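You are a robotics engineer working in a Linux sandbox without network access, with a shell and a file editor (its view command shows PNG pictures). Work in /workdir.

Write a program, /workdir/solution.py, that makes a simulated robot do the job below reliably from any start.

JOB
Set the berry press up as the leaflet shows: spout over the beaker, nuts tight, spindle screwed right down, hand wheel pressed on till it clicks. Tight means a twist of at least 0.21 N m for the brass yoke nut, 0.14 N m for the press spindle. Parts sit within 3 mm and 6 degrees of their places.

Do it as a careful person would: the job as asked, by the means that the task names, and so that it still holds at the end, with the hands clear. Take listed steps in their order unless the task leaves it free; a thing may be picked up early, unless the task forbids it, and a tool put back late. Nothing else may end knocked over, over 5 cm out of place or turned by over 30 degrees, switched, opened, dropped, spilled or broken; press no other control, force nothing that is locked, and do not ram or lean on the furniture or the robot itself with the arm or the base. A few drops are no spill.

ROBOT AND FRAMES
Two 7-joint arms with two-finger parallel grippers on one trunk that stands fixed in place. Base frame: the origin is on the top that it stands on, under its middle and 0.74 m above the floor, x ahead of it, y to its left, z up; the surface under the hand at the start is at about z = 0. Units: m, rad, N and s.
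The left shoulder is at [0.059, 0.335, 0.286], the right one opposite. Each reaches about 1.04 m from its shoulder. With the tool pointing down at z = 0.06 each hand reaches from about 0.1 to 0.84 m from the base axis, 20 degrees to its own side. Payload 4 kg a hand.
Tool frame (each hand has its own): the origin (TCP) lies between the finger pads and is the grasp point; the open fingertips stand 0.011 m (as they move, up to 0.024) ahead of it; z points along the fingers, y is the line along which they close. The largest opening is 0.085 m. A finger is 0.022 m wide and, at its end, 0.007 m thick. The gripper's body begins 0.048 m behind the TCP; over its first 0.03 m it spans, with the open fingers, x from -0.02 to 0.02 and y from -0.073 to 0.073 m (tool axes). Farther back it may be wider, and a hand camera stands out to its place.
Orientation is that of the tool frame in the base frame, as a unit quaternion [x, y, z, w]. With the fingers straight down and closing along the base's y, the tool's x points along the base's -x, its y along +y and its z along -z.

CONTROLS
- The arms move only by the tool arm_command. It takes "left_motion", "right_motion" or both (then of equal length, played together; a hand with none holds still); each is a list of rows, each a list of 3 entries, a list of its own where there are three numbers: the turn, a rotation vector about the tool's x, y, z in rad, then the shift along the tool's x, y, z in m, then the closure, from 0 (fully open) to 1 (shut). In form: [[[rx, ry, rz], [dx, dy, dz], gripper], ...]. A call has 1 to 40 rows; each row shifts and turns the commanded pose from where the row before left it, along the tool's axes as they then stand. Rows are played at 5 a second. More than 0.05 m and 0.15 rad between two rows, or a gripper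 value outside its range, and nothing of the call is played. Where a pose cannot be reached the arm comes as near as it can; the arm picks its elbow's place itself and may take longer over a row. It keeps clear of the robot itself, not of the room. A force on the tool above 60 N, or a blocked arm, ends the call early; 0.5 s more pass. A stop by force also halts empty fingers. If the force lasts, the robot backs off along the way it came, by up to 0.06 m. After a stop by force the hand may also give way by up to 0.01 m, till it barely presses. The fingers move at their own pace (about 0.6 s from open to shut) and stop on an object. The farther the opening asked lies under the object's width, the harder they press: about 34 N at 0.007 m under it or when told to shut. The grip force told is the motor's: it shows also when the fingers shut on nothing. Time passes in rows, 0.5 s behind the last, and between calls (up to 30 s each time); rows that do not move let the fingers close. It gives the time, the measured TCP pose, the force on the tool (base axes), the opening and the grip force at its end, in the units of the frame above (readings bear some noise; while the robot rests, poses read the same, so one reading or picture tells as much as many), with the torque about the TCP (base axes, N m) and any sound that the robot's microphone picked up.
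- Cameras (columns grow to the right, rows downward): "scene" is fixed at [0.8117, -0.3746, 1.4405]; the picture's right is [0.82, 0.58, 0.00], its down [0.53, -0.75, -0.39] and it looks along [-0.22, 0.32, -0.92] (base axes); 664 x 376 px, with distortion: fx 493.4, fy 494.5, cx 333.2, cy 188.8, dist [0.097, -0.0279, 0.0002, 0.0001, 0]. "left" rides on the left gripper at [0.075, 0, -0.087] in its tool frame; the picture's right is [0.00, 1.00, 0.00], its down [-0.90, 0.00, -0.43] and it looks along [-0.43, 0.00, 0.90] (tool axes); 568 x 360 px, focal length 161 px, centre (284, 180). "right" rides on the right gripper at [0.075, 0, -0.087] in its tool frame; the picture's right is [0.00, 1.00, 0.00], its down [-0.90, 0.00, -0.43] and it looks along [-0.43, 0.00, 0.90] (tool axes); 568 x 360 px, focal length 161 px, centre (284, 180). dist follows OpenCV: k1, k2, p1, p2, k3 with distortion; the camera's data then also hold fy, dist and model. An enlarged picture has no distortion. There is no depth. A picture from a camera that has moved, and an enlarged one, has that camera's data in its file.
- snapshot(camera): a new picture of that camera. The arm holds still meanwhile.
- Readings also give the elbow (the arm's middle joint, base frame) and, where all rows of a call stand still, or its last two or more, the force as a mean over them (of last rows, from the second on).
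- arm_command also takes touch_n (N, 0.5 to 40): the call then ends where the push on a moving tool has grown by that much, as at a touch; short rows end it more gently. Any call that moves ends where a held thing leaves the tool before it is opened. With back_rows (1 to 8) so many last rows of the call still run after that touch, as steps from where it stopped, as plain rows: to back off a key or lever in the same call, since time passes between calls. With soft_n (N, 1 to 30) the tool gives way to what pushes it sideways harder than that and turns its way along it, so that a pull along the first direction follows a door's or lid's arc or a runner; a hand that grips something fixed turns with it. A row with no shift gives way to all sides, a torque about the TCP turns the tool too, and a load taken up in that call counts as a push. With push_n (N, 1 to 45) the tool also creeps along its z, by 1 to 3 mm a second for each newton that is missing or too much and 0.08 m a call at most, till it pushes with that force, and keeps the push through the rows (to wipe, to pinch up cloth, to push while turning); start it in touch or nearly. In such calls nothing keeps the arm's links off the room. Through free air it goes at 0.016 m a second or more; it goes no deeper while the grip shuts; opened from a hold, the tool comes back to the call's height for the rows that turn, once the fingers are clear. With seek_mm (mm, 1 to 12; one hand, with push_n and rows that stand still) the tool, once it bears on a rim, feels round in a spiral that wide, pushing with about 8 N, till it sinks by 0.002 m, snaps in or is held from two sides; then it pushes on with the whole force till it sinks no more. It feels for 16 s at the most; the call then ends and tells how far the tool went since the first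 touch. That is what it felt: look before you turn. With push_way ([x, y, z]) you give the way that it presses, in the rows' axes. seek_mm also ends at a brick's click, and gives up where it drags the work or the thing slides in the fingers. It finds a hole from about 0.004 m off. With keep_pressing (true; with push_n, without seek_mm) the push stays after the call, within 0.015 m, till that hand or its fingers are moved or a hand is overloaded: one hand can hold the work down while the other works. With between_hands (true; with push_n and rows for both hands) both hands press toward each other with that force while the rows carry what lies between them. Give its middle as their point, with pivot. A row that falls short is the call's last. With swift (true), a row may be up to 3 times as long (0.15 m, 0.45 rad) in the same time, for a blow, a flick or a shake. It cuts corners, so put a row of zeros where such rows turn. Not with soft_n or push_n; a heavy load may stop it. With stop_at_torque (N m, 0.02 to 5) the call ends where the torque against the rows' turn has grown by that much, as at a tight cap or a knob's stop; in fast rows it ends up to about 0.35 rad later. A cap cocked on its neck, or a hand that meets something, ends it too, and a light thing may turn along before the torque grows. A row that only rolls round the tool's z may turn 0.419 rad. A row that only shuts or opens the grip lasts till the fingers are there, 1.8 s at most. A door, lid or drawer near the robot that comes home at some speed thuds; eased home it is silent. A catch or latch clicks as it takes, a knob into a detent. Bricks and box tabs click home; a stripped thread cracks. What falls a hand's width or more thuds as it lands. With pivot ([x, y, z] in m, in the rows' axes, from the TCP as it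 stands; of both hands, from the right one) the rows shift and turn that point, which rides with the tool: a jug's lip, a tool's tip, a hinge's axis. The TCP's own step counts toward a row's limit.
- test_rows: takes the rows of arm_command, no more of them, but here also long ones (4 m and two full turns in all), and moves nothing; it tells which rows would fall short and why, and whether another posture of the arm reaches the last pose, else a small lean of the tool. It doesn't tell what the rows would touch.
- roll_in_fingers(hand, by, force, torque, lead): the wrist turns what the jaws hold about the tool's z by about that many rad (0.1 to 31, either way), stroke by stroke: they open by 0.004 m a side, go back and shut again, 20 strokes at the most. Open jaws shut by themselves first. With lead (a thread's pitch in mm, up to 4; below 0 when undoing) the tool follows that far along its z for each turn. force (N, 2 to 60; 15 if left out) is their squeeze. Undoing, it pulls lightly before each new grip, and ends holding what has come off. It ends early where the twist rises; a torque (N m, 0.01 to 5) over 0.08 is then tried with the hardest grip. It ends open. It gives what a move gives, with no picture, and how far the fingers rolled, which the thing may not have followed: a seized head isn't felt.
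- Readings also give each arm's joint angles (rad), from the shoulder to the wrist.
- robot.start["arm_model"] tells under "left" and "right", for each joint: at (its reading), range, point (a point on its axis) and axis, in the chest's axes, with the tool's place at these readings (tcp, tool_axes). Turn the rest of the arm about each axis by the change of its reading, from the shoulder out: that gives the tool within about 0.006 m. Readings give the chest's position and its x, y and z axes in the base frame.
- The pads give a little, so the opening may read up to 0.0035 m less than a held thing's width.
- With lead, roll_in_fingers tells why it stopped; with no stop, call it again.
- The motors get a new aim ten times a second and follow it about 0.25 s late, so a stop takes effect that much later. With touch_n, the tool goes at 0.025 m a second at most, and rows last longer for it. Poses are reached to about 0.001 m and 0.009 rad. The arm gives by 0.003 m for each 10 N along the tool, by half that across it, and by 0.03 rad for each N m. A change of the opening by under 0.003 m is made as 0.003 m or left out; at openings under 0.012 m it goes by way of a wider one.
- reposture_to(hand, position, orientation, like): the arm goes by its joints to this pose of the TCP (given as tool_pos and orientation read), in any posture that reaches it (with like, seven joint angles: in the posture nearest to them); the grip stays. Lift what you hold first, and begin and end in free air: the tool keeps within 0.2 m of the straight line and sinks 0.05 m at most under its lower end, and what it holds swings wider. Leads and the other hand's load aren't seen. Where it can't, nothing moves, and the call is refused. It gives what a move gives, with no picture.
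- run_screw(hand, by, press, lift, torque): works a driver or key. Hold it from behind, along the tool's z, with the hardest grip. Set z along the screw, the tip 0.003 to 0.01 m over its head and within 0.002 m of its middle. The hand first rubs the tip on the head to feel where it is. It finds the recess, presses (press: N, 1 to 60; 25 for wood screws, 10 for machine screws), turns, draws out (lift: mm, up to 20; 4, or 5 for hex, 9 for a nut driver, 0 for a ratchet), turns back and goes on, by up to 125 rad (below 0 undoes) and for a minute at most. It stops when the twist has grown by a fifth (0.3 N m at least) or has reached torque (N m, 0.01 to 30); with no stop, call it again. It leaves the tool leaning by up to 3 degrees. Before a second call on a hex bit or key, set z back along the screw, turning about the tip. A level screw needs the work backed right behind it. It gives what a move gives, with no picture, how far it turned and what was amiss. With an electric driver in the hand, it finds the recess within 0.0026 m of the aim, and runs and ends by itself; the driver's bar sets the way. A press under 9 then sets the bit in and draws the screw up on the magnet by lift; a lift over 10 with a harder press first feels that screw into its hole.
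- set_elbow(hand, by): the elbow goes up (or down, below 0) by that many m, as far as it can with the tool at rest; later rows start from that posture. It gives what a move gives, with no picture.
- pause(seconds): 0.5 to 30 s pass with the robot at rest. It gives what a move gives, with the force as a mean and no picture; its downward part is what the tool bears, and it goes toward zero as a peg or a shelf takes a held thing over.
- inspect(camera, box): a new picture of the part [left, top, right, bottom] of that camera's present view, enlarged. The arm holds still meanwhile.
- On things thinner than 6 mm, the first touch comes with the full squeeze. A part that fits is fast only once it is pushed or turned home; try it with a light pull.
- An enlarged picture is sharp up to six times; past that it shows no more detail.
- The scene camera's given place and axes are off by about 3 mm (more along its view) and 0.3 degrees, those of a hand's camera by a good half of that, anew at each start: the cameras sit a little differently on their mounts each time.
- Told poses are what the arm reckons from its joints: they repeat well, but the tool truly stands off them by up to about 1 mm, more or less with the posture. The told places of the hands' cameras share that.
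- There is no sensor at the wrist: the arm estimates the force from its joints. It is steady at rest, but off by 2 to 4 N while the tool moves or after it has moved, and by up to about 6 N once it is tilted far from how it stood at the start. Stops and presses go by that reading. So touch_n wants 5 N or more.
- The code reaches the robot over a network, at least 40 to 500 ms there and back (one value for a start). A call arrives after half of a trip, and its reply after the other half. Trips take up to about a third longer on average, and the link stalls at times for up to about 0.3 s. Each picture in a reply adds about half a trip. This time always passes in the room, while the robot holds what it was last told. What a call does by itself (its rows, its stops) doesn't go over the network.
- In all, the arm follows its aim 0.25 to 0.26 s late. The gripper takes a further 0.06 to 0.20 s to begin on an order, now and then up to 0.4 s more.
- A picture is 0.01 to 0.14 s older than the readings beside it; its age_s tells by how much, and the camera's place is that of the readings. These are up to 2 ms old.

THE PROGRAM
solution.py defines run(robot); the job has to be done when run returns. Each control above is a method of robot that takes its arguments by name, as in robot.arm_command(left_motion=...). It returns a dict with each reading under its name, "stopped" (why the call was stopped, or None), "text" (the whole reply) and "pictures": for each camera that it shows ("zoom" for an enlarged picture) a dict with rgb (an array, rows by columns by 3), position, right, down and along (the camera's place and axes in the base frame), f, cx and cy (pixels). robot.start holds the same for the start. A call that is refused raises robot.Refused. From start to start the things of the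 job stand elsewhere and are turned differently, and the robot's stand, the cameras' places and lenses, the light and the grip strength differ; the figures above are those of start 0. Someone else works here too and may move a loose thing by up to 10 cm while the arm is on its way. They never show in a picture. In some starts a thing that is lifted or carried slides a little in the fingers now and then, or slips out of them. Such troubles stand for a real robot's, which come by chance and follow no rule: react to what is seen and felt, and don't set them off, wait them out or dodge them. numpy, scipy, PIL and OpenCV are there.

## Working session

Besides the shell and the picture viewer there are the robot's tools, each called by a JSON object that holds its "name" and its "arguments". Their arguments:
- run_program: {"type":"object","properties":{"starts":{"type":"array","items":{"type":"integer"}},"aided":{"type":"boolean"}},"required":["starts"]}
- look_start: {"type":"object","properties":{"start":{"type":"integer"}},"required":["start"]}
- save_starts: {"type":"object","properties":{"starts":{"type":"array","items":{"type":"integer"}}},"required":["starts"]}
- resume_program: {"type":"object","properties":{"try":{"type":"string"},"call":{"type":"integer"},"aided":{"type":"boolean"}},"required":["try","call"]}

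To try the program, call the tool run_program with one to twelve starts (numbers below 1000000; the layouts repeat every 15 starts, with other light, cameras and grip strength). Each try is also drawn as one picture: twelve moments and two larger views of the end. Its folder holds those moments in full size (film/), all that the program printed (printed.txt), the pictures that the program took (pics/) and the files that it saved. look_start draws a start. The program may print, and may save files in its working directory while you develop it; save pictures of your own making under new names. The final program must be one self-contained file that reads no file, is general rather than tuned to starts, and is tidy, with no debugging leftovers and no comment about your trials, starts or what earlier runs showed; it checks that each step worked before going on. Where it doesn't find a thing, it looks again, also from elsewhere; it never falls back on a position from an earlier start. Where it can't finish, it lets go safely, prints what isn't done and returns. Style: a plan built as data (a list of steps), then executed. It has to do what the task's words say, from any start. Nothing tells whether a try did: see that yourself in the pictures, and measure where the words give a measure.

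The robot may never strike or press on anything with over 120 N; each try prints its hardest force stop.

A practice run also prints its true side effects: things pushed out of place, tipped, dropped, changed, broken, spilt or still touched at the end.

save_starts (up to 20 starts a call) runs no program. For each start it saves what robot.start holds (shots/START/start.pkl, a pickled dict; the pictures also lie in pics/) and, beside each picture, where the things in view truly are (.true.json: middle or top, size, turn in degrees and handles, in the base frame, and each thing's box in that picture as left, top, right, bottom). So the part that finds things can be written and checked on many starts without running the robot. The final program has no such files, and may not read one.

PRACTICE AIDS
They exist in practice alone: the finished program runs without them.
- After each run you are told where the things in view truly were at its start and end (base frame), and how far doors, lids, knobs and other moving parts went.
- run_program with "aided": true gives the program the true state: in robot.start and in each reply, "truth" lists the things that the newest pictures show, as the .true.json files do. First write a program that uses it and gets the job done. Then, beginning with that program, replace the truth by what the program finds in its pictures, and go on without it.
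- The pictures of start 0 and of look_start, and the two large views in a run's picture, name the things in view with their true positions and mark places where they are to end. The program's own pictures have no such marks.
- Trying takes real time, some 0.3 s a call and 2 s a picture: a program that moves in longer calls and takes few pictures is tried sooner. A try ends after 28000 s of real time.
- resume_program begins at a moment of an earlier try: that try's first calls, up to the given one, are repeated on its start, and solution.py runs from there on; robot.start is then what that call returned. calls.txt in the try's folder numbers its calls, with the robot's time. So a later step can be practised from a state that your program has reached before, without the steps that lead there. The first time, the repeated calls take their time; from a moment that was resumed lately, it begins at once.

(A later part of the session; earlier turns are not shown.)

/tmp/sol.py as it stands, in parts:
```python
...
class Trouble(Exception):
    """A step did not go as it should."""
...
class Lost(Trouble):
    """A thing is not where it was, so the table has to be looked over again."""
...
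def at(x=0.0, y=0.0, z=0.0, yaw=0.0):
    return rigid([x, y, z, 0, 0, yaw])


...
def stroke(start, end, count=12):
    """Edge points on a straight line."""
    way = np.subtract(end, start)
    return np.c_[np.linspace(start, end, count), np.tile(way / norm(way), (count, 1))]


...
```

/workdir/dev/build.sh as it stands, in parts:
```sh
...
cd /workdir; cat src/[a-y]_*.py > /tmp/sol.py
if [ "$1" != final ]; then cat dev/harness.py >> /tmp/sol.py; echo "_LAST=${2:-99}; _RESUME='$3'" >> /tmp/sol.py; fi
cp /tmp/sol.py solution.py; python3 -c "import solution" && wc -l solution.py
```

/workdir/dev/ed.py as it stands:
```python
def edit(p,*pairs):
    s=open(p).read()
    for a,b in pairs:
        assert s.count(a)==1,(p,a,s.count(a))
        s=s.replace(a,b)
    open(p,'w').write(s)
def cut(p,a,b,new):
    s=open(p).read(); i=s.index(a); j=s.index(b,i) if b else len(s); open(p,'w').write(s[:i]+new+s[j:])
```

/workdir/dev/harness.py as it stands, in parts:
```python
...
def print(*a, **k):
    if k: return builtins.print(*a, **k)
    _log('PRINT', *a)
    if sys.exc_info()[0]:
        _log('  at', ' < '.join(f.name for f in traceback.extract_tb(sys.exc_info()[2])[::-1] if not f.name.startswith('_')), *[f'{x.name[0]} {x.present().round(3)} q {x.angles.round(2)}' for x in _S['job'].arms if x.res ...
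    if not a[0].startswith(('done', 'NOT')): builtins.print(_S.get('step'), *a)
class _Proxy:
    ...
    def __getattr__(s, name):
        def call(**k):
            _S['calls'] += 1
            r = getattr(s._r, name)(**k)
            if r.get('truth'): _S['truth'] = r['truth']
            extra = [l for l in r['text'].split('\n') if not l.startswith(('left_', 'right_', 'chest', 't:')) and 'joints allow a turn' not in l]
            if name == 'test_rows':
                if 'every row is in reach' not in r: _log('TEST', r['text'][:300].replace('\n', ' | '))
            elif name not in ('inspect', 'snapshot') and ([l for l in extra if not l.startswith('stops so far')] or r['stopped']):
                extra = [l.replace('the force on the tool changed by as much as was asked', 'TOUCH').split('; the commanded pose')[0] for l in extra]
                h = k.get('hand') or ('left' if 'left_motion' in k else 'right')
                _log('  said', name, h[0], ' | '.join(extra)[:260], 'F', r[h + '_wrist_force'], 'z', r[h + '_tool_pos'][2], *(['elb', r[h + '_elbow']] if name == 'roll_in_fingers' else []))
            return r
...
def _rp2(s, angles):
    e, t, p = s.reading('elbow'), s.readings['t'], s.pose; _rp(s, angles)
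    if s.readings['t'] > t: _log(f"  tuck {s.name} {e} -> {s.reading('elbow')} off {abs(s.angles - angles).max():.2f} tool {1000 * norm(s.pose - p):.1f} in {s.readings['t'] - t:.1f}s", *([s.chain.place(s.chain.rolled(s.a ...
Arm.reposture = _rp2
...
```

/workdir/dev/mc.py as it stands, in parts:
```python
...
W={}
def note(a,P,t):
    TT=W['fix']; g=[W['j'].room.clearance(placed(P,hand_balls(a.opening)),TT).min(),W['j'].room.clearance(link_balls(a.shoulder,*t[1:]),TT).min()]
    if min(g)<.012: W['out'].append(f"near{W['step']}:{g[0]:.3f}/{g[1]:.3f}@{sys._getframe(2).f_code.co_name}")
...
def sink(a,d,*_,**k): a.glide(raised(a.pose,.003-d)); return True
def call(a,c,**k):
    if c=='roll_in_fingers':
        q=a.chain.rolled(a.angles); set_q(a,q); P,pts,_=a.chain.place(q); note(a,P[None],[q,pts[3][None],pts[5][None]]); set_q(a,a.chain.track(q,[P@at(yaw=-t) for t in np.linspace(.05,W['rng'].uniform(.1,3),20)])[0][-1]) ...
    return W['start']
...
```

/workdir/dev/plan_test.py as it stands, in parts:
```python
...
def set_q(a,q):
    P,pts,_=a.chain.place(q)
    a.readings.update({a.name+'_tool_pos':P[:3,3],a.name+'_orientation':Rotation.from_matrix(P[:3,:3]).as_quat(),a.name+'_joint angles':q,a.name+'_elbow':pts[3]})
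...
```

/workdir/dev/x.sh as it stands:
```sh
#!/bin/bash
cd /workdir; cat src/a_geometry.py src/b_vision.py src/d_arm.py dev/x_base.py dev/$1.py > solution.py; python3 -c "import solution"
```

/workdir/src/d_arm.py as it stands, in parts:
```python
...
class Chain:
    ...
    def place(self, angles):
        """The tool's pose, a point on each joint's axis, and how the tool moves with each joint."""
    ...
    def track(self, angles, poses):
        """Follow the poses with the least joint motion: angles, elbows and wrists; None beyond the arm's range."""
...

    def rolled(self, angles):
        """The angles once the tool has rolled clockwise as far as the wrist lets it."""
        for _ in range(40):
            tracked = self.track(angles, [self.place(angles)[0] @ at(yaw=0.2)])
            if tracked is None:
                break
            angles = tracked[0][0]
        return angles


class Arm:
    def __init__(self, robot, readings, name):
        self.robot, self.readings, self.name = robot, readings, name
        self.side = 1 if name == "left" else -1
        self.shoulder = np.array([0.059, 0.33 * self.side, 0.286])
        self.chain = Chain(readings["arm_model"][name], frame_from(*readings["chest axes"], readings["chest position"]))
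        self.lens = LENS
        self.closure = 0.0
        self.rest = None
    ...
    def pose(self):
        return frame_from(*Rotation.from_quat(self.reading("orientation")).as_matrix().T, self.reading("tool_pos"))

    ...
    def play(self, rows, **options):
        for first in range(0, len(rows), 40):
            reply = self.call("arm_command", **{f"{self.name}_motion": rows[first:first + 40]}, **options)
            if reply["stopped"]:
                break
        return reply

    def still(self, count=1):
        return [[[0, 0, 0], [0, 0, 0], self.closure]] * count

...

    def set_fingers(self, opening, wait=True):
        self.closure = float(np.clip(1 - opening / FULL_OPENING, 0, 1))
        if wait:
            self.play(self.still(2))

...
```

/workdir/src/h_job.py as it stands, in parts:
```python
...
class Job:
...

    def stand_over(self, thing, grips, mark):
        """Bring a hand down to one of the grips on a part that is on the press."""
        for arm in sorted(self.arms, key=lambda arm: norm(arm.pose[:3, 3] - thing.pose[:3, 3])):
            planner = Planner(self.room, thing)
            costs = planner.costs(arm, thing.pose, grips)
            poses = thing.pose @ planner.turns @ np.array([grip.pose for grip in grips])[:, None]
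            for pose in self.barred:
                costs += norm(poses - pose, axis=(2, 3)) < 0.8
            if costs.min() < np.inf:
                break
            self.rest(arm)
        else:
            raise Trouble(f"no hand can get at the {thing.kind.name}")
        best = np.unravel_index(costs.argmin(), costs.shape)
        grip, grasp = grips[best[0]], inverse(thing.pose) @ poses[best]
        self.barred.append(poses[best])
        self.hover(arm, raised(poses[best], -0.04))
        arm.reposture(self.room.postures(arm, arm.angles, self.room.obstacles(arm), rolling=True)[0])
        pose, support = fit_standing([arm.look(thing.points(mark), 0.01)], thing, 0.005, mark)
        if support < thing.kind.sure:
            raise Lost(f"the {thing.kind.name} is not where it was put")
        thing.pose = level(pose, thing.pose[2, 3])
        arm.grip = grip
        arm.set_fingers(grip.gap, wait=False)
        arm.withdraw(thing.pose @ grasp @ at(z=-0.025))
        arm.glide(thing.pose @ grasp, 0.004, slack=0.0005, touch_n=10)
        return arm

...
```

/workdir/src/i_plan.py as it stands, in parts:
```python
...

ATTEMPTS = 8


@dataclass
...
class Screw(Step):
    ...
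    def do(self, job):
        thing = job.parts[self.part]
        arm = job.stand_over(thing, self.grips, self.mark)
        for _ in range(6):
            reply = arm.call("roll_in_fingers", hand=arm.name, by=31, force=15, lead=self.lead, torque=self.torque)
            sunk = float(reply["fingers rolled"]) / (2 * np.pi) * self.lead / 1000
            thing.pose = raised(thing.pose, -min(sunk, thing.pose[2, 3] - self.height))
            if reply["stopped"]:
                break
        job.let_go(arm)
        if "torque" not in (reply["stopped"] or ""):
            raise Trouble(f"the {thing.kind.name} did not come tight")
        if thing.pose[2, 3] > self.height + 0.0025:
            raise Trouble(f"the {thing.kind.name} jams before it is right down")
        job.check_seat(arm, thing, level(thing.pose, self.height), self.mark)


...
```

{"name": "run_program", "arguments": {"starts": [73,74,81,88,89,90,91,92,93,95,96,97], "aided": true}}

```text
start 73: the program ran to its end; ended at 780 s after 445 calls; force stops 0; side effects: none; picture: runs/029_start73/film.png
truly, at the start (base frame, m): berry press frame middle [0.492, 0.064, 0.116], turned 98.0 degrees; juice beaker middle [0.427, -0.214, 0.028], turned 61.0 degrees; juice pan middle [0.183, -0.104, 0.016], turned 172.0 degrees; currant basket middle [0.707, 0.0, 0.038], turned 178.0 degrees; press plate middle [0.672, -0.213, 0.014], turned 161.0 degrees; pressure block middle [0.842, 0.13, 0.015], turned 121.0 degrees; press yoke middle [0.184, 0.237, 0.011], turned -96.0 degrees; brass yoke nut middle [0.354, -0.012, 0.009], turned 176.0 degrees; brass yoke nut middle [0.354, 0.096, 0.009], turned 158.0 degrees; press spindle middle [0.731, 0.095, 0.015], turned -50.0 degrees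; black hand wheel middle [0.846, -0.01, 0.014], turned 171.0 degrees; press leaflet middle [0.486, 0.316, 0.133], turned 0.0 degrees
truly, at the end (base frame, m): berry press frame middle [0.488, 0.066, 0.116], turned 100.0 degrees; juice beaker middle [0.541, 0.074, 0.042], turned 75.0 degrees; juice pan middle [0.468, 0.062, 0.094], turned 99.0 degrees; currant basket middle [0.454, 0.06, 0.127], turned 81.0 degrees; press plate middle [0.455, 0.06, 0.153], turned -174.0 degrees; pressure block middle [0.454, 0.06, 0.166], turned 116.0 degrees; press yoke middle [0.453, 0.061, 0.211], turned -81.0 degrees; brass yoke nut middle [0.441, 0.137, 0.228], turned -79.0 degrees; brass yoke nut middle [0.354, 0.096, 0.009], turned 158.0 degrees; press spindle middle [0.731, 0.095, 0.015], turned -50.0 degrees; black hand wheel middle [0.846, -0.01, 0.014], turned 171.0 degrees; press leaflet middle [0.486, 0.316, 0.133], turned 0.0 degrees
7   the left arm met something on its way: stopped in row 4 (left hand): the arm was blocked (upper arm on something outside); the commanded pose is now the measured one
7   the left arm met something on its way: stopped in row 3 (left hand): the arm was blocked (upper arm on something outside); the commanded pose is now the measured one
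7   the left arm met something on its way: stopped in row 3 (left hand): the arm was blocked (upper arm on something outside); the commanded pose is now the measured one
7   the left arm met something on its way: stopped in row 3 (left hand): the arm was blocked (upper arm on something outside); the commanded pose is now the measured one
7   the left arm met something on its way: stopped in row 3 (left hand): the arm was blocked (upper arm on something outside); the commanded pose is now the measured one
7   the left arm met something on its way: stopped in row 3 (left hand): the arm was blocked (upper arm on something outside); the commanded pose is now the measured one
7   the left arm met something on its way: stopped in row 5 (left hand): the arm was blocked (upper arm on something outside); the commanded pose is now the measured one
7   the left arm met something on its way: stopped in row 3 (left hand): the arm was blocked (upper arm on something outside); the commanded pose is now the measured one
7 stopped: 8 attempts failed

start 74: the program ran to its end; ended at 1313 s after 495 calls; force stops 0; side effects: none; picture: runs/029_start74/film.png
truly, at the start (base frame, m): berry press frame middle [0.49, 0.015, 0.116], turned 180.0 degrees; juice beaker middle [0.628, 0.083, 0.028], turned 177.0 degrees; juice pan middle [0.866, -0.005, 0.016], turned -80.0 degrees; currant basket middle [0.302, 0.104, 0.038], turned -8.0 degrees; press plate middle [0.134, 0.088, 0.014], turned -28.0 degrees; pressure block middle [0.147, -0.006, 0.015], turned 175.0 degrees; press yoke middle [0.637, -0.149, 0.011], turned -8.0 degrees; brass yoke nut middle [0.646, -0.062, 0.009], turned 139.0 degrees; brass yoke nut middle [0.437, -0.133, 0.009], turned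 72.0 degrees; press spindle middle [0.293, -0.102, 0.018], turned 29.0 degrees; black hand wheel middle [0.184, -0.188, 0.014], turned -146.0 degrees; press leaflet middle [0.482, -0.316, 0.133], turned 179.0 degrees; spindle holder middle [0.32, -0.1, 0.02], turned -180.0 degrees
truly, at the end (base frame, m): berry press frame middle [0.49, 0.015, 0.116], turned 180.0 degrees; juice beaker middle [0.49, 0.068, 0.042], turned 116.0 degrees; juice pan middle [0.49, -0.007, 0.094], turned -180.0 degrees; currant basket middle [0.49, -0.02, 0.127], turned -53.0 degrees; press plate middle [0.49, -0.02, 0.153], turned -12.0 degrees; pressure block middle [0.49, -0.021, 0.166], turned 145.0 degrees; press yoke middle [0.49, -0.02, 0.211], turned 0.0 degrees; brass yoke nut middle [0.412, -0.02, 0.224], turned 101.0 degrees; brass yoke nut middle [0.568, -0.02, 0.224], turned 123.0 degrees; press spindle middle [0.49, -0.02, 0.231], turned -49.0 degrees; black hand wheel middle [0.49, -0.02, 0.276], turned -71.0 degrees; press leaflet middle [0.482, -0.316, 0.133], turned 179.0 degrees; spindle holder middle [0.32, -0.1, 0.02], turned 180.0 degrees
1   the juice pan slipped out of the fingers
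10   the spindle is not where it was seen

start 81: the program ran to its end; ended at 82 s after 34 calls; force stops 0; side effects: none; picture: runs/029_start81/film.png
truly, at the start (base frame, m): berry press frame middle [0.499, 0.01, 0.116], turned -171.0 degrees; juice beaker middle [0.459, -0.217, 0.028], turned -113.0 degrees; juice pan middle [0.21, -0.119, 0.016], turned -96.0 degrees; currant basket middle [0.717, -0.016, 0.038], turned -66.0 degrees; press plate middle [0.615, -0.161, 0.014], turned -25.0 degrees; pressure block middle [0.836, -0.107, 0.015], turned -35.0 degrees; press yoke middle [0.229, 0.196, 0.011], turned -70.0 degrees; brass yoke nut middle [0.344, 0.016, 0.009], turned -152.0 degrees; brass yoke nut middle [0.344, -0.056, 0.009], turned -149.0 degrees; press spindle middle [0.744, 0.174, 0.011], turned -75.0 degrees; black hand wheel middle [0.879, 0.068, 0.014], turned -59.0 degrees; press leaflet middle [0.524, 0.316, 0.133], turned 0.0 degrees; spindle holder middle [0.68, 0.1, 0.02], turned 0.0 degrees
truly, at the end (base frame, m): berry press frame middle [0.499, 0.01, 0.116], turned -171.0 degrees; juice beaker middle [0.459, -0.217, 0.028], turned -113.0 degrees; juice pan middle [0.21, -0.119, 0.016], turned -96.0 degrees; currant basket middle [0.717, -0.016, 0.038], turned -66.0 degrees; press plate middle [0.615, -0.161, 0.014], turned -25.0 degrees; pressure block middle [0.836, -0.107, 0.015], turned -35.0 degrees; press yoke middle [0.229, 0.196, 0.011], turned -70.0 degrees; brass yoke nut middle [0.344, 0.016, 0.009], turned -152.0 degrees; brass yoke nut middle [0.344, -0.056, 0.009], turned -149.0 degrees; press spindle middle [0.744, 0.174, 0.011], turned -75.0 degrees; black hand wheel middle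 [0.879, 0.068, 0.014], turned -59.0 degrees; press leaflet middle [0.524, 0.316, 0.133], turned 0.0 degrees
0   no hand can bring the beaker to its place
0   no hand can bring the beaker to its place
0   no hand can bring the beaker to its place
0   no hand can bring the beaker to its place
0   no hand can bring the beaker to its place
0   no hand can bring the beaker to its place
0   no hand can bring the beaker to its place
0   no hand can bring the beaker to its place
0 stopped: 8 attempts failed

start 88: the program ran to its end; ended at 408 s after 221 calls; force stops 0; side effects: none; picture: runs/029_start88/film.png
truly, at the start (base frame, m): berry press frame middle [0.492, 0.064, 0.116], turned 98.0 degrees; juice beaker middle [0.427, -0.214, 0.028], turned 61.0 degrees; juice pan middle [0.183, -0.104, 0.016], turned 172.0 degrees; currant basket middle [0.707, 0.0, 0.038], turned 178.0 degrees; press plate middle [0.672, -0.213, 0.014], turned 161.0 degrees; pressure block middle [0.842, 0.13, 0.015], turned 121.0 degrees; press yoke middle [0.184, 0.237, 0.011], turned -96.0 degrees; brass yoke nut middle [0.354, -0.012, 0.009], turned 176.0 degrees; brass yoke nut middle [0.354, 0.096, 0.009], turned 158.0 degrees; press spindle middle [0.731, 0.095, 0.015], turned -50.0 degrees; black hand wheel middle [0.846, -0.01, 0.014], turned 171.0 degrees; press leaflet middle [0.486, 0.316, 0.133], turned 0.0 degrees; spindle holder middle [0.68, 0.1, 0.02], turned 0.0 degrees
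truly, at the end (base frame, m): berry press frame middle [0.492, 0.064, 0.116], turned 98.0 degrees; juice beaker middle [0.544, 0.071, 0.042], turned 68.0 degrees; juice pan middle [0.47, 0.061, 0.094], turned 98.0 degrees; currant basket middle [0.457, 0.06, 0.127], turned 156.0 degrees; press plate middle [0.458, 0.06, 0.153], turned -161.0 degrees; pressure block middle [0.457, 0.06, 0.166], turned 107.0 degrees; press yoke middle [0.217, 0.312, 0.011], turned -94.0 degrees; brass yoke nut middle [0.354, -0.012, 0.009], turned 176.0 degrees; brass yoke nut middle [0.354, 0.096, 0.009], turned 158.0 degrees; press spindle middle [0.731, 0.095, 0.015], turned -50.0 degrees; black hand wheel middle [0.846, -0.01, 0.014], turned 171.0 degrees; press leaflet middle [0.486, 0.316, 0.133], turned 0.0 degrees
5   the yoke is not where it was seen
5   no hand can bring the yoke to its place
5   no hand can bring the yoke to its place
5   no hand can bring the yoke to its place
5   no hand can bring the yoke to its place
5   no hand can bring the yoke to its place
5   no hand can bring the yoke to its place
5   no hand can bring the yoke to its place
5 stopped: 8 attempts failed

start 89: the program ran to its end; ended at 1104 s after 405 calls; force stops 0; side effects: none; picture: runs/029_start89/film.png
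truly, at the start (base frame, m): berry press frame middle [0.49, 0.015, 0.116], turned 180.0 degrees; juice beaker middle [0.628, 0.083, 0.028], turned 177.0 degrees; juice pan middle [0.866, -0.005, 0.016], turned -80.0 degrees; currant basket middle [0.302, 0.104, 0.038], turned -8.0 degrees; press plate middle [0.134, 0.088, 0.014], turned -28.0 degrees; pressure block middle [0.147, -0.006, 0.015], turned 175.0 degrees; press yoke middle [0.637, -0.149, 0.011], turned -8.0 degrees; brass yoke nut middle [0.646, -0.062, 0.009], turned 139.0 degrees; brass yoke nut middle [0.437, -0.133, 0.009], turned 72.0 degrees; press spindle middle [0.293, -0.102, 0.018], turned 29.0 degrees; black hand wheel middle [0.184, -0.188, 0.014], turned -146.0 degrees; press leaflet middle [0.484, -0.307, 0.133], turned 177.0 degrees; spindle holder middle [0.32, -0.1, 0.02], turned -180.0 degrees
truly, at the end (base frame, m): berry press frame middle [0.49, 0.015, 0.116], turned 180.0 degrees; juice beaker middle [0.49, 0.068, 0.042], turned 116.0 degrees; juice pan middle [0.49, -0.006, 0.094], turned 180.0 degrees; currant basket middle [0.491, -0.02, 0.127], turned -53.0 degrees; press plate middle [0.49, -0.021, 0.153], turned 2.0 degrees; pressure block middle [0.489, -0.02, 0.166], turned 145.0 degrees; press yoke middle [0.49, -0.02, 0.211], turned 0.0 degrees; brass yoke nut middle [0.412, -0.02, 0.224], turned 100.0 degrees; brass yoke nut middle [0.568, -0.02, 0.224], turned 124.0 degrees; press spindle middle [0.49, -0.02, 0.231], turned -55.0 degrees; black hand wheel middle [0.49, -0.02, 0.276], turned -71.0 degrees; press leaflet middle [0.484, -0.307, 0.133], turned 177.0 degrees; spindle holder middle [0.32, -0.1, 0.02], turned 180.0 degrees

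start 90: the program ran to its end; ended at 1137 s after 415 calls; force stops 0; side effects: none; picture: runs/029_start90/film.png
truly, at the start (base frame, m): berry press frame middle [0.516, -0.018, 0.116], turned -1.0 degrees; juice beaker middle [0.255, -0.109, 0.028], turned -170.0 degrees; juice pan middle [0.214, 0.044, 0.016], turned -167.0 degrees; currant basket middle [0.486, -0.195, 0.038], turned 44.0 degrees; press plate middle [0.645, -0.179, 0.014], turned -62.0 degrees; pressure block middle [0.535, 0.131, 0.015], turned -34.0 degrees; press yoke middle [0.2, 0.251, 0.011], turned 5.0 degrees; brass yoke nut middle [0.361, -0.004, 0.009], turned -129.0 degrees; brass yoke nut middle [0.437, 0.119, 0.009], turned -179.0 degrees; press spindle middle [0.72, 0.145, 0.011], turned -117.0 degrees; black hand wheel middle [0.929, 0.08, 0.014], turned -128.0 degrees; press leaflet middle [0.548, 0.319, 0.133], turned 0.0 degrees
truly, at the end (base frame, m): berry press frame middle [0.516, -0.018, 0.116], turned -1.0 degrees; juice beaker middle [0.515, -0.072, 0.042], turned 173.0 degrees; juice pan middle [0.518, 0.004, 0.094], turned -2.0 degrees; currant basket middle [0.517, 0.018, 0.127], turned 43.0 degrees; press plate middle [0.517, 0.017, 0.153], turned -33.0 degrees; pressure block middle [0.517, 0.016, 0.166], turned -35.0 degrees; press yoke middle [0.518, 0.017, 0.211], turned -1.0 degrees; brass yoke nut middle [0.439, 0.019, 0.224], turned -50.0 degrees; brass yoke nut middle [0.595, 0.015, 0.224], turned 66.0 degrees; press spindle middle [0.518, 0.017, 0.231], turned 94.0 degrees; black hand wheel middle [0.518, 0.017, 0.276], turned -145.0 degrees; press leaflet middle [0.548, 0.319, 0.133], turned 0.0 degrees

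start 91: the program ran to its end; ended at 1280 s after 441 calls; force stops 0; side effects: none; picture: runs/029_start91/film.png
truly, at the start (base frame, m): berry press frame middle [0.486, 0.031, 0.116], turned -177.0 degrees; juice beaker middle [0.567, -0.13, 0.028], turned 42.0 degrees; juice pan middle [0.18, -0.139, 0.016], turned -36.0 degrees; currant basket middle [0.517, -0.233, 0.038], turned 87.0 degrees; press plate middle [0.681, -0.274, 0.014], turned 3.0 degrees; pressure block middle [0.741, -0.153, 0.015], turned -91.0 degrees; press yoke middle [0.161, 0.125, 0.011], turned -8.0 degrees; brass yoke nut middle [0.372, -0.122, 0.009], turned -55.0 degrees; brass yoke nut middle [0.334, 0.037, 0.009], turned -179.0 degrees; press spindle middle [0.728, 0.094, 0.015], turned 176.0 degrees; black hand wheel middle [0.918, 0.1, 0.014], turned -165.0 degrees; press leaflet middle [0.51, 0.308, 0.133], turned 0.0 degrees; spindle holder middle [0.728, 0.041, 0.02], turned 25.0 degrees
truly, at the end (base frame, m): berry press frame middle [0.486, 0.031, 0.116], turned -177.0 degrees; juice beaker middle [0.483, 0.084, 0.042], turned 89.0 degrees; juice pan middle [0.487, 0.01, 0.094], turned -177.0 degrees; currant basket middle [0.487, -0.003, 0.127], turned 89.0 degrees; press plate middle [0.487, -0.004, 0.153], turned 51.0 degrees; pressure block middle [0.487, -0.004, 0.166], turned -58.0 degrees; press yoke middle [0.488, -0.004, 0.211], turned 2.0 degrees; brass yoke nut middle [0.409, -0.007, 0.224], turned -63.0 degrees; brass yoke nut middle [0.565, 0.0, 0.224], turned 68.0 degrees; press spindle middle [0.488, -0.004, 0.231], turned -41.0 degrees; black hand wheel middle [0.488, -0.004, 0.276], turned 168.0 degrees; press leaflet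 middle [0.51, 0.308, 0.133], turned 0.0 degrees

start 92: the program ran to its end; ended at 1175 s after 428 calls; force stops 0; side effects: none; picture: runs/029_start92/film.png
truly, at the start (base frame, m): berry press frame middle [0.464, 0.054, 0.116], turned -174.0 degrees; juice beaker middle [0.714, 0.082, 0.028], turned -34.0 degrees; juice pan middle [0.859, -0.075, 0.016], turned -172.0 degrees; currant basket middle [0.384, 0.222, 0.038], turned 111.0 degrees; press plate middle [0.068, 0.106, 0.014], turned -86.0 degrees; pressure block middle [0.175, 0.025, 0.015], turned -43.0 degrees; press yoke middle [0.58, -0.116, 0.011], turned 2.0 degrees; brass yoke nut middle [0.634, 0.106, 0.009], turned 5.0 degrees; brass yoke nut middle [0.667, 0.008, 0.009], turned 60.0 degrees; press spindle middle [0.261, -0.006, 0.011], turned 150.0 degrees; black hand wheel middle [0.162, -0.189, 0.014], turned 83.0 degrees; press leaflet middle [0.498, -0.3, 0.133], turned -179.0 degrees; spindle holder middle [0.32, -0.1, 0.02], turned 180.0 degrees
truly, at the end (base frame, m): berry press frame middle [0.464, 0.054, 0.116], turned -174.0 degrees; juice beaker middle [0.459, 0.107, 0.042], turned -93.0 degrees; juice pan middle [0.467, 0.033, 0.094], turned -175.0 degrees; currant basket middle [0.469, 0.02, 0.127], turned 60.0 degrees; press plate middle [0.468, 0.02, 0.153], turned 145.0 degrees; pressure block middle [0.468, 0.02, 0.166], turned -83.0 degrees; press yoke middle [0.467, 0.019, 0.211], turned 6.0 degrees; brass yoke nut middle [0.39, 0.012, 0.224], turned -27.0 degrees; brass yoke nut middle [0.545, 0.027, 0.224], turned 73.0 degrees; press spindle middle [0.467, 0.019, 0.231], turned 126.0 degrees; black hand wheel middle [0.467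, 0.019, 0.276], turned 178.0 degrees; press leaflet middle [0.498, -0.3, 0.133], turned -179.0 degrees; spindle holder middle [0.32, -0.1, 0.02], turned 180.0 degrees
6   the nut slipped out of the fingers

start 93: the program ran to its end; ended at 1352 s after 507 calls; force stops 0; side effects: none; picture: runs/029_start93/film.png
truly, at the start (base frame, m): berry press frame middle [0.59, 0.015, 0.116], turned 180.0 degrees; juice beaker middle [0.817, 0.038, 0.028], turned -162.0 degrees; juice pan middle [0.938, -0.008, 0.016], turned -11.0 degrees; currant basket middle [0.373, 0.063, 0.038], turned -84.0 degrees; press plate middle [0.501, 0.185, 0.014], turned 106.0 degrees; pressure block middle [0.28, 0.121, 0.015], turned 76.0 degrees; press yoke middle [0.597, -0.157, 0.011], turned -160.0 degrees; brass yoke nut middle [0.722, 0.092, 0.009], turned 6.0 degrees; brass yoke nut middle [0.761, -0.136, 0.009], turned 107.0 degrees; press spindle middle [0.385, -0.159, 0.011], turned 94.0 degrees; black hand wheel middle [0.266, -0.188, 0.014], turned 91.0 degrees; spindle holder middle [0.42, -0.1, 0.02], turned 180.0 degrees; press leaflet middle [0.59, -0.321, 0.133], turned 179.0 degrees
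truly, at the end (base frame, m): berry press frame middle [0.59, 0.015, 0.116], turned 180.0 degrees; juice beaker middle [0.59, 0.067, 0.042], turned 152.0 degrees; juice pan middle [0.59, -0.007, 0.094], turned 180.0 degrees; currant basket middle [0.59, -0.021, 0.127], turned -132.0 degrees; press plate middle [0.591, -0.02, 0.153], turned 91.0 degrees; pressure block middle [0.59, -0.02, 0.166], turned 45.0 degrees; press yoke middle [0.59, -0.021, 0.211], turned -180.0 degrees; brass yoke nut middle [0.668, -0.02, 0.224], turned -17.0 degrees; brass yoke nut middle [0.512, -0.02, 0.224], turned 85.0 degrees; press spindle middle [0.59, -0.021, 0.231], turned 25.0 degrees; black hand wheel middle [0.59, -0.021, 0.276], turned 135.0 degrees; press leaflet middle [0.59, -0.321, 0.133], turned 179.0 degrees; spindle holder middle [0.42, -0.1, 0.02], turned 180.0 degrees
2   the basket is not where it was seen

start 95: the program ran to its end; ended at 1150 s after 415 calls; force stops 0; side effects: none; picture: runs/029_start95/film.png
truly, at the start (base frame, m): berry press frame middle [0.49, -0.044, 0.116], turned -3.0 degrees; juice beaker middle [0.387, -0.198, 0.028], turned 132.0 degrees; juice pan middle [0.217, 0.038, 0.016], turned 175.0 degrees; currant basket middle [0.718, -0.102, 0.038], turned -85.0 degrees; press plate middle [0.749, -0.224, 0.014], turned -144.0 degrees; pressure block middle [0.556, 0.12, 0.015], turned 71.0 degrees; press yoke middle [0.275, 0.151, 0.011], turned -3.0 degrees; brass yoke nut middle [0.342, 0.002, 0.009], turned 111.0 degrees; brass yoke nut middle [0.411, 0.121, 0.009], turned 71.0 degrees; press spindle middle [0.716, -0.011, 0.01], turned -95.0 degrees; black hand wheel middle [0.796, 0.124,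 0.014], turned -162.0 degrees; press leaflet middle [0.44, 0.311, 0.133], turned 2.0 degrees; spindle holder middle [0.68, 0.1, 0.02], turned 0.0 degrees
truly, at the end (base frame, m): berry press frame middle [0.49, -0.044, 0.116], turned -3.0 degrees; juice beaker middle [0.487, -0.098, 0.042], turned 115.0 degrees; juice pan middle [0.491, -0.022, 0.094], turned -3.0 degrees; currant basket middle [0.491, -0.009, 0.127], turned -132.0 degrees; press plate middle [0.491, -0.009, 0.153], turned -132.0 degrees; pressure block middle [0.492, -0.009, 0.166], turned 38.0 degrees; press yoke middle [0.491, -0.009, 0.211], turned -3.0 degrees; brass yoke nut middle [0.413, -0.006, 0.224], turned 9.0 degrees; brass yoke nut middle [0.569, -0.013, 0.224], turned -17.0 degrees; press spindle middle [0.491, -0.009, 0.231], turned -65.0 degrees; black hand wheel middle [0.491, -0.009, 0.276], turned 180.0 degrees; press leaflet middle [0.44, 0.311, 0.133], turned 2.0 degrees

start 96: the program ran to its end; ended at 1199 s after 410 calls; force stops 0; side effects: none; picture: runs/029_start96/film.png
truly, at the start (base frame, m): berry press frame middle [0.499, 0.01, 0.116], turned -171.0 degrees; juice beaker middle [0.459, -0.217, 0.028], turned -113.0 degrees; juice pan middle [0.21, -0.119, 0.016], turned -96.0 degrees; currant basket middle [0.717, -0.016, 0.038], turned -66.0 degrees; press plate middle [0.615, -0.161, 0.014], turned -25.0 degrees; pressure block middle [0.836, -0.107, 0.015], turned -35.0 degrees; press yoke middle [0.229, 0.196, 0.011], turned -70.0 degrees; brass yoke nut middle [0.344, 0.016, 0.009], turned -152.0 degrees; brass yoke nut middle [0.344, -0.056, 0.009], turned -149.0 degrees; press spindle middle [0.744, 0.174, 0.011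], turned -75.0 degrees; black hand wheel middle [0.879, 0.068, 0.014], turned -59.0 degrees; press leaflet middle [0.524, 0.316, 0.133], turned 0.0 degrees
truly, at the end (base frame, m): berry press frame middle [0.499, 0.01, 0.116], turned -171.0 degrees; juice beaker middle [0.492, 0.063, 0.042], turned -45.0 degrees; juice pan middle [0.502, -0.011, 0.094], turned -171.0 degrees; currant basket middle [0.504, -0.024, 0.127], turned -42.0 degrees; press plate middle [0.505, -0.024, 0.153], turned -2.0 degrees; pressure block middle [0.505, -0.024, 0.166], turned -26.0 degrees; press yoke middle [0.504, -0.025, 0.211], turned -171.0 degrees; brass yoke nut middle [0.428, -0.036, 0.224], turned 146.0 degrees; brass yoke nut middle [0.582, -0.013, 0.224], turned -75.0 degrees; press spindle middle [0.504, -0.025, 0.231], turned 52.0 degrees; black hand wheel middle [0.504, -0.025, 0.276], turned -80.0 degrees; press leaflet middle [0.524, 0.316, 0.133], turned 0.0 degrees

start 97: the program ran to its end; ended at 1208 s after 467 calls; force stops 0; side effects: none; picture: runs/029_start97/film.png
truly, at the start (base frame, m): berry press frame middle [0.515, -0.11, 0.116], turned 95.0 degrees; juice beaker middle [0.287, -0.109, 0.028], turned 149.0 degrees; juice pan middle [0.137, -0.042, 0.016], turned 166.0 degrees; currant basket middle [0.477, 0.099, 0.038], turned 46.0 degrees; press plate middle [0.75, -0.201, 0.014], turned -157.0 degrees; pressure block middle [0.82, -0.098, 0.015], turned -67.0 degrees; press yoke middle [0.308, 0.152, 0.011], turned 0.0 degrees; brass yoke nut middle [0.362, 0.097, 0.009], turned -81.0 degrees; brass yoke nut middle [0.255, 0.018, 0.009], turned 165.0 degrees; press spindle middle [0.725, 0.06, 0.017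], turned 169.0 degrees; black hand wheel middle [0.909, 0.059, 0.014], turned 93.0 degrees; press leaflet middle [0.543, 0.3, 0.133], turned 3.0 degrees; spindle holder middle [0.707, 0.026, 0.02], turned 15.0 degrees
truly, at the end (base frame, m): berry press frame middle [0.515, -0.11, 0.116], turned 95.0 degrees; juice beaker middle [0.568, -0.105, 0.042], turned 120.0 degrees; juice pan middle [0.493, -0.112, 0.094], turned 94.0 degrees; currant basket middle [0.479, -0.113, 0.127], turned 2.0 degrees; press plate middle [0.48, -0.113, 0.153], turned -149.0 degrees; pressure block middle [0.48, -0.112, 0.166], turned -62.0 degrees; press yoke middle [0.481, -0.113, 0.211], turned -86.0 degrees; brass yoke nut middle [0.474, -0.035, 0.224], turned -129.0 degrees; brass yoke nut middle [0.487, -0.191, 0.224], turned 114.0 degrees; press spindle middle [0.481, -0.113, 0.231], turned -131.0 degrees; black hand wheel middle [0.481, -0.113, 0.276], turned 66.0 degrees; press leaflet middle [0.543, 0.3, 0.133], turned 3.0 degrees
3   the press plate slipped out of the fingers
```

```bash
cd /workdir; sed -n '/STEP 7/,$p' runs/029_start73/log.txt | cut -c1-330 | head -24; echo; head -22 runs/029_start81/log.txt | cut -c1-200; grep -h "FINAL\|leant" runs/029_*/log.txt | grep -v "said" | cut -c1-200; grep -l leant runs/029_*/log.txt
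```

```text
[226  383.7] STEP 7 tighten the first nut (real 711)
[229  385.3]   fit46 stand_over nut s=0.68 moved [-0.1  0.3  0.4] 0.0deg err [ 0.4 -0.2  0.4] tilt 0.0/0
[235  392.7]   said roll_in_fingers l the left upper arm leant on something, up to 53 N | hardest press of base, trunk or arm so far: 50 N | stops so far: 1 | stopped: the arm was blocked (upper arm on something outside) | fingers rolled: 3.211 | strokes: 2 F [4.3, 0.5, -0.4] z 0.2514 elb [0.282, 0.393, 0.638]
[236  401.9]   said arm_command l the left upper arm leant on something, up to 24 N | hardest press of base, trunk or arm so far: 50 N | stops so far: 1 F [2.4, -1.8, 0.0] z 0.2518
[237  403.1]   said arm_command l the left upper arm leant on something, up to 67 N | hardest press of base, trunk or arm so far: 66 N | stops so far: 2 | stopped in row 4 (left hand): the arm was blocked (upper arm on something outside) F [2.3, -0.4, -0.9] z 0.266
[237  404.4] PRINT   the left arm met something on its way: stopped in row 4 (left hand): the arm was blocked (upper arm on something outside); the commanded pose is now the measured one
[237  404.4]   at follow < withdraw < let_go < do < carry_out l [ 0.442  0.13   0.266 -0.034  0.005 -4.098] q [-0.24  0.59 -1.21  1.59  0.6   1.35  3.05]
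[239  404.4]   said arm_command l the left upper arm leant on something, up to 60 N | hardest press of base, trunk or arm so far: 66 N | stops so far: 3 | stopped in row 3 (left hand): the arm was blocked (upper arm on something outside) F [1.4, -0.7, -2.7] z 0.2706
[239  405.6] PRINT   the left arm met something on its way: stopped in row 3 (left hand): the arm was blocked (upper arm on something outside); the commanded pose is now the measured one
[239  405.6]   at follow < travel < rest < free_hands < carry_out l [ 0.438  0.127  0.271 -0.04   0.009 -4.042] q [-0.24  0.59 -1.23  1.59  0.6   1.37  2.98]
[241  405.6]   said arm_command l the left upper arm leant on something, up to 60 N | hardest press of base, trunk or arm so far: 66 N | stops so far: 4 | stopped in row 3 (left hand): the arm was blocked (upper arm on something outside) F [1.8, 0.8, -1.0] z 0.2761
[241  406.7] PRINT   the left arm met something on its way: stopped in row 3 (left hand): the arm was blocked (upper arm on something outside); the commanded pose is now the measured one
[241  406.7]   at follow < travel < rest < free_hands < carry_out l [ 0.435  0.125  0.276 -0.051  0.017 -3.976] q [-0.24  0.58 -1.26  1.59  0.62  1.38  2.89]
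[242  406.7]   said reposture_to l the left upper arm leant on something, up to 10 N | hardest press of base, trunk or arm so far: 66 N | stops so far: 4 F [2.0, -0.9, 0.5] z 0.2762
[242  408.2]   tuck left [0.278  0.3939 0.64  ] -> [0.239  0.3631 0.6647] off 0.29 tool 3.9 in 1.5s
[244  408.2]   said arm_command l hardest press of base, trunk or arm so far: 66 N | stops so far: 4 F [2.1, 0.5, -1.4] z 0.38
[246  415.3]   said arm_command r hardest press of base, trunk or arm so far: 66 N | stops so far: 4 F [2.1, -2.6, -0.8] z 0.2501
[249  419.2]   said arm_command r hardest press of base, trunk or arm so far: 66 N | stops so far: 4 F [-1.0, -3.7, -0.4] z 0.2611
[252  425.0]   said arm_command r hardest press of base, trunk or arm so far: 66 N | stops so far: 4 F [1.1, -1.4, -0.8] z 0.3796
[253  429.0]   said reposture_to l hardest press of base, trunk or arm so far: 66 N | stops so far: 4 F [0.5, -0.2, -1.5] z 0.3796
[253  432.1]   tuck left [0.075 0.339 0.706] -> [0.074  0.3289 0.706 ] off 0.16 tool 0.5 in 3.1s
[255  432.1]   said arm_command l hardest press of base, trunk or arm so far: 66 N | stops so far: 4 F [1.8, 0.9, -0.8] z 0.3353
[258  434.8]   said arm_command l hardest press of base, trunk or arm so far: 66 N | stops so far: 4 F [2.0, 0.0, -1.2] z 0.3321
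[261  437.4]   said arm_command l hardest press of base, trunk or arm so far: 66 N | stops so far: 4 F [1.2, -1.9, -2.4] z 0.3091

[  1    7.6]   tuck right [ 0.2439 -0.4331  0.65  ] -> [ 0.1988 -0.3351  0.683 ] off 0.01 tool 6.3 in 7.6s
[  4   16.7]   tuck left [0.1499 0.346  0.6969] -> [0.1332 0.3051 0.6991] off 0.04 tool 2.9 in 2.5s
[ 33   51.6]   fit1 follow_frame press frame s=0.66 moved [-0.  -0.1  0. ] 0.0deg err [ 0.4  0.1 -0.3] yaw -0.7 tilt 0.0/0
[ 33   51.6]   fit2 find_parts juice pan s=0.60 moved [ 0.1 -2.4 -1.5] 0.6deg err [ 0.7  1.5 -2. ] yaw -2.1 tilt 0.0/0
[ 33   51.6] survey 3 wall [0.527 0.435] 0.0
[ 33   51.6]      frame [ 0.5044 -0.0246] err [ 0.4  0.1 -0.3] yaw -0.7 tilt 0.0/0
[ 33   51.6]      yoke [0.229 0.196] err [ 0.  0. -0.] yaw -0.4 tilt 0.0/0
[ 33   51.6]      basket [ 0.716 -0.016] err [-1.   0.  -0.5] tilt 0.0/0
[ 33   51.6]      wheel [0.879 0.068] err [ 0.   0.  -0.5] tilt 0.0/0
[ 33   51.6]      pan [ 0.2241 -0.1194] err [ 0.7  1.5 -0.5] yaw -2.1 tilt 0.0/0
[ 33   51.6]      holder [0.68 0.1 ] 
[ 33   51.6]      plate [ 0.616 -0.16 ] err [1. 1. 0.] tilt 0.0/0
[ 33   51.6]      block [ 0.836 -0.108] err [ 0.  -1.   0.2] tilt 0.0/0
[ 33   51.6]      beaker [0.11  0.381] err [-349.   598.    -0.5] tilt 0.0/0
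[ 33   51.6]      first nut [ 0.344 -0.056] err [ 0.   0.  -0.5] tilt 0.0/0
[ 33   51.6]      second nut [0.344 0.016] err [ 0.   0.  -0.5] tilt 0.0/0
[ 33   51.6]      spindle [0.6961 0.1556] err [-3.2 -1.4  2.4] tilt 85.0/84
[ 33   51.6] STEP 0 stand the beaker in its ring (real 153)
[ 33   51.6] PRINT   no hand can bring the beaker to its place
[ 33   51.6]   at choose_way < do < carry_out
[ 33   51.6] PRINT   no hand can bring the beaker to its place
[ 33   51.6]   at choose_way < do < carry_out
[444  779.5] FINAL bea 1.4/-1 pan 1.2/1/-1d bas 0.5/1 pla 1.5/0 blo 0.5/0 yok 1.2/0 nut 1.0/4 nut 95.1/-216 spi 279.7/-216 t91 whe 398.6/-262
[494 1312.8] FINAL bea 0.0/-1 pan 0.5/1/0d bas 0.0/1 pla 0.0/0 blo 1.0/0 yok 0.0/0 nut 0.0/-1 nut 0.0/-1 spi 0.0/0 whe 0.0/1
[ 33   51.6] FINAL bea 281.1/-15 pan 311.6/-78/75d bas 212.7/-88 pla 175.6/-139 blo 341.6/-151 yok 352.9/-200 nut 98.7/-216 nut 85.6/-216 spi 311.1/-220 t84 whe 385.8/-262
[220  378.8] FINAL bea 0.6/-1 pan 0.7/1/0d bas 0.9/1 pla 1.1/0 blo 0.9/0 yok 348.9/-200 nut 114.4/-216 nut 100.9/-216 spi 276.0/-216 t91 whe 394.8/-262
[404 1103.5] FINAL bea 0.0/-1 pan 0.5/1/0d bas 1.0/1 pla 1.0/0 blo 1.0/0 yok 0.0/0 nut 0.0/-1 nut 0.0/-1 spi 0.0/0 whe 0.0/1
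[414 1136.6] FINAL bea 1.0/-1 pan 1.7/1/-1d bas 1.1/1 pla 0.4/0 blo 1.1/0 yok 1.4/0 nut 0.7/-1 nut 0.7/-1 spi 1.4/0 whe 1.4/1
[440 1278.9] FINAL bea 0.2/-1 pan 0.5/0/0d bas 1.3/0 pla 0.8/-0 blo 0.8/-0 yok 0.2/-0 nut 1.4/-1 nut 0.7/-1 spi 0.2/-0 whe 0.2/0
[427 1175.1] FINAL bea 0.6/-0 pan 0.8/1/-1d bas 1.6/1 pla 0.9/0 blo 0.9/0 yok 0.7/0 nut 1.0/-0 nut 0.4/-0 spi 0.7/0 whe 0.7/1
[506 1351.7] FINAL bea 1.0/-1 pan 0.5/1/0d bas 1.0/1 pla 1.0/0 blo 0.0/0 yok 1.0/0 nut 0.0/-1 nut 0.0/-1 spi 1.0/0 whe 1.0/1
[414 1150.0] FINAL bea 1.1/-0 pan 0.5/1/0d bas 0.8/1 pla 0.8/0 blo 0.2/0 yok 0.8/0 nut 1.4/-0 nut 0.7/-0 spi 0.8/0 whe 0.8/1
[409 1198.5] FINAL bea 1.4/-1 pan 0.4/1/0d bas 0.7/1 pla 0.8/0 blo 0.8/0 yok 0.6/0 nut 1.0/-1 nut 0.8/-1 spi 0.6/0 whe 0.6/1
[466 1208.3] FINAL bea 0.4/-1 pan 0.6/1/-1d bas 1.1/1 pla 0.1/0 blo 1.1/0 yok 0.9/0 nut 0.8/-1 nut 0.3/-1 spi 0.9/0 whe 0.9/1
runs/029_start73/log.txt
```

```bash
cd /workdir && grep -h "survey" runs/029_*/log.txt | cut -c1-100 | head -30; grep -n "tuck\|roll_in" runs/029_start73/log.txt | sed 's/| hardest.*stops so far: [0-9]*//' | cut -c1-250; grep -A3 "tuck.*\] in .*\[" runs/029_start9[0-2]/log.txt | grep "tuck\|roll_in" | cut -c1-220; grep -n "rolling" runs/029_start73/solution.py
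```

```text
[ 31   44.6] survey 3 wall [0.4829 0.438 ] -0.0
[280  460.5] survey 48 wall [0.4829 0.438 ] 0.3
[329  545.1] survey 51 wall [0.4829 0.438 ] -0.0
[379  636.0] survey 54 wall [0.4829 0.436 ] -0.0
[427  725.3] survey 57 wall [0.4829 0.438 ] 0.3
[ 31   50.6] survey 3 wall [ 0.4779 -0.437 ] 180.0
[130  223.3] survey 17 wall [ 0.4779 -0.437 ] 180.0
[402 1026.6] survey 66 wall [ 0.4779 -0.435 ] 180.0
[ 33   51.6] survey 3 wall [0.527 0.435] 0.0
[ 31   50.2] survey 3 wall [0.487 0.436] 0.3
[220  378.8] survey 37 wall [0.487 0.434] 0.3
[ 30   44.6] survey 3 wall [ 0.4744 -0.4381] 179.9
[ 32   48.1] survey 3 wall [0.551 0.435] 0.0
[ 33   58.2] survey 3 wall [0.511 0.432] 0.3
[ 31   49.8] survey 3 wall [ 0.5006 -0.439 ] 179.7
[249  419.0] survey 43 wall [ 0.5006 -0.441 ] -179.7
[ 31   51.7] survey 3 wall [ 0.586 -0.435] 180.0
[177  319.9] survey 25 wall [ 0.5861 -0.433 ] 179.7
[ 32   49.0] survey 3 wall [0.4314 0.4348] 0.3
[ 31   51.8] survey 3 wall [0.527 0.436] 0.3
[ 32   51.7] survey 3 wall [0.5347 0.4358] -0.0
[167  262.6] survey 25 wall [0.5348 0.4338] 0.3
23:[ 47   91.1]   tuck right [ 0.303  -0.2051  0.6059] -> [ 0.259  -0.1598  0.6149] off 0.01 tool 4.0 in 2.3s
37:[ 74  134.5]   tuck left [0.2922 0.316  0.6369] -> [0.235  0.2391 0.6571] off 0.04 tool 6.7 in 3.3s
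112:[235  392.7]   said roll_in_fingers l the left upper arm leant on something, up to 53 N  | stopped: the arm was blocked (upper arm on something outside) | fingers rolled: 3.211 | strokes: 2 F [4.3, 0.5, -0.4] z 0.2514 elb [0.282, 0.393, 0.638]
124:[242  408.2]   tuck left [0.278  0.3939 0.64  ] -> [0.239  0.3631 0.6647] off 0.29 tool 3.9 in 1.5s
130:[253  432.1]   tuck left [0.075 0.339 0.706] -> [0.074  0.3289 0.706 ] off 0.16 tool 0.5 in 3.1s
137:[268  449.0]   tuck right [-0.0309 -0.3552  0.696 ] -> [ 0.019  -0.3931  0.7001] off 0.01 tool 4.0 in 2.9s
163:[289  482.7]   said roll_in_fingers l the left upper arm leant on something, up to 55 N  | stopped: the arm was blocked (upper arm on something outside) | fingers rolled: 2.583 | strokes: 2 F [4.0, 1.7, -2.0] z 0.2517 elb [0.2789, 0.393, 0.64]
199:[332  563.0]   tuck left [0.182 0.288 0.686] -> [0.161  0.2431 0.685 ] off 0.01 tool 2.8 in 2.3s [0.1893 0.3001 0.6853]
206:[339  570.3]   said roll_in_fingers l the left upper arm leant on something, up to 41 N  | stopped: the arm was blocked (upper arm on something outside) | fingers rolled: 4.084 | strokes: 2 F [4.2, 2.4, -2.2] z 0.2497 elb [0.281, 0.3929, 0.638]
218:[356  612.8]   tuck left [0.1491 0.305  0.6961] -> [0.1107 0.2739 0.7   ] off 0.03 tool 2.7 in 2.8s
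243:[382  653.2]   tuck left [0.173  0.2741 0.6872] -> [0.1682 0.264  0.6869] off 0.01 tool 0.2 in 1.1s [0.1787 0.2837 0.687 ]
247:[386  657.5]   said roll_in_fingers l the left upper arm leant on something, up to 52 N  | stopped: the arm was blocked (upper arm on something outside) | fingers rolled: 1.745 | strokes: 2 F [2.3, 3.6, -0.1] z 0.2498 elb [0.2789, 0.3931, 0.64]
284:[430  744.7]   tuck left [0.1779 0.2879 0.6881] -> [0.1569 0.2299 0.6829] off 0.03 tool 6.3 in 2.6s [0.187  0.3035 0.6863]
291:[437  752.0]   said roll_in_fingers l the left upper arm leant on something, up to 89 N  | stopped: the arm was blocked (upper arm on something outside) | fingers rolled: 4.747 | strokes: 2 F [2.5, 5.7, 0.3] z 0.2507 elb [0.265, 0.3918, 0.648]
1266:    def postures(arm, angles, obstacles, rolling=False):
1270:        stages = [postures, map(chain.rolled, postures)] if rolling else [postures]
1275:        costs[0] -= 0.02 if rolling else 0.06
1802:        arm.reposture(self.room.postures(arm, arm.angles, self.room.obstacles(arm), rolling=True)[0])
```

```bash
cd /workdir && cat > /tmp/e.py <<'E'
exec(open('/workdir/dev/ed.py').read())
cut('src/d_arm.py','    def rolled(self, angles):','class Arm:','''    def rolled(self, angles, turn):
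        """The angles once the tool has rolled by turn, or as far as the wrist lets it."""
        for _ in range(8):
            tracked = self.track(angles, [self.place(angles)[0] @ at(yaw=turn / 8)])
            angles = tracked[0][0] if tracked else angles
        return angles


''')
edit('src/d_arm.py',('''    def set_fingers(self''','''    def roll(self, turn):
        """Turn the empty hand about its own axis."""
        count = int(abs(turn) / 0.3) + 1
        stopped = self.play([[[0, 0, turn / count], [0, 0, 0], self.closure]] * count + self.still())["stopped"]
        if stopped:
            raise Lost(f"the {self.name} hand met something as it turned: {stopped}")

    def set_fingers(self'''))
edit('src/f_room.py',
('''obstacles, rolling=False):''','''obstacles, stroke=0.0):'''),
('''        stages = [postures, map(chain.rolled, postures)] if rolling else [postures]
        elbows = np.array([[chain.place(posture)[1][3] for posture in stage] for stage in stages])
''','''        ends = [[chain.rolled(posture, side * stroke / 2) for posture in postures] for side in (1, -1) if stroke]
        elbows = np.array([[chain.place(posture)[1][3] for posture in stage] for stage in [postures, *ends]])
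'''),
('0.02 if rolling else 0.06','0.02 if stroke else 0.06'))
edit('src/h_job.py',("rolling=True)[0])","stroke)[0])"),
('''    def stand_over(self, thing, grips, mark):
        """Bring a hand down to one of the grips on a part that is on the press."""''','''    def stand_over(self, thing, grips, mark, stroke=0.0):
        """Bring a hand down to one of the grips on a part that is on the press, with room to roll by stroke."""'''))
edit('src/i_plan.py',('''self.grips, self.mark)
        for _ in range(6):
            reply = arm.call("roll_in_fingers", hand=arm.name, by=31, force=15, lead=self.lead, torque=self.torque)
''','''self.grips, self.mark, STROKE)
        for count in range(20):
            arm.roll(-STROKE if count else -STROKE / 2)
            reply = arm.call("roll_in_fingers", hand=arm.name, by=STROKE, force=15, lead=self.lead, torque=self.torque)
'''),('ATTEMPTS = 8\n','ATTEMPTS = 8\nSTROKE = 3.0\n'))
edit('dev/harness.py',("s.chain.rolled(s.angles))[1][3]]","s.chain.rolled(s.angles, 1.5))[1][3]]"),
("*(['elb', r[h + '_elbow']] if","*(['elb', r[h + '_elbow'], 'q7', r[h + '_joint angles'][6], r[h + '_tool_pos'][:2], r[h + '_opening'], r[h + '_moment']] if"),
("if not l.startswith('stops so far')]","if not l.startswith(('stops so far', 'hardest press'))]"))
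edit('dev/mc.py',("q=a.chain.rolled(a.angles); set_q(a,q); P,pts,_=a.chain.place(q); note(a,P[None],[q,pts[3][None],pts[5][None]]); set_q(a,a.chain.track(q,[P@at(yaw=-t) for t in np.linspace(.05,W['rng'].uniform(.1,3),20)])[0][-1]); return","roll(a,k['by']); roll(a,-W['rng'].uniform(0,k['by'])); return"),
("def call(a,c,**k):","""def roll(a,turn):
    P=np.array([a.pose@at(yaw=t) for t in np.linspace(0,turn,16)]); t=a.chain.track(a.angles,P)
    if t is None: raise Trouble('roll limit')
    set_q(a,t[0][-1]); note(a,P,t)
Arm.roll=roll
def call(a,c,**k):"""))
E
python3 /tmp/e.py; dev/build.sh dev 8 /workdir/runs/029_start73/state7.pkl; python3 -c "
import pickle; print(pickle.load(open('/workdir/runs/029_start73/state7.pkl','rb'))['calls'])"; export OMP_NUM_THREADS=1; cp -r src /tmp/src_mc; (nohup python3 dev/mc.py $(seq 30 69) > /tmp/r1.txt 2>&1 &)
```

```text
2194 solution.py
226
```

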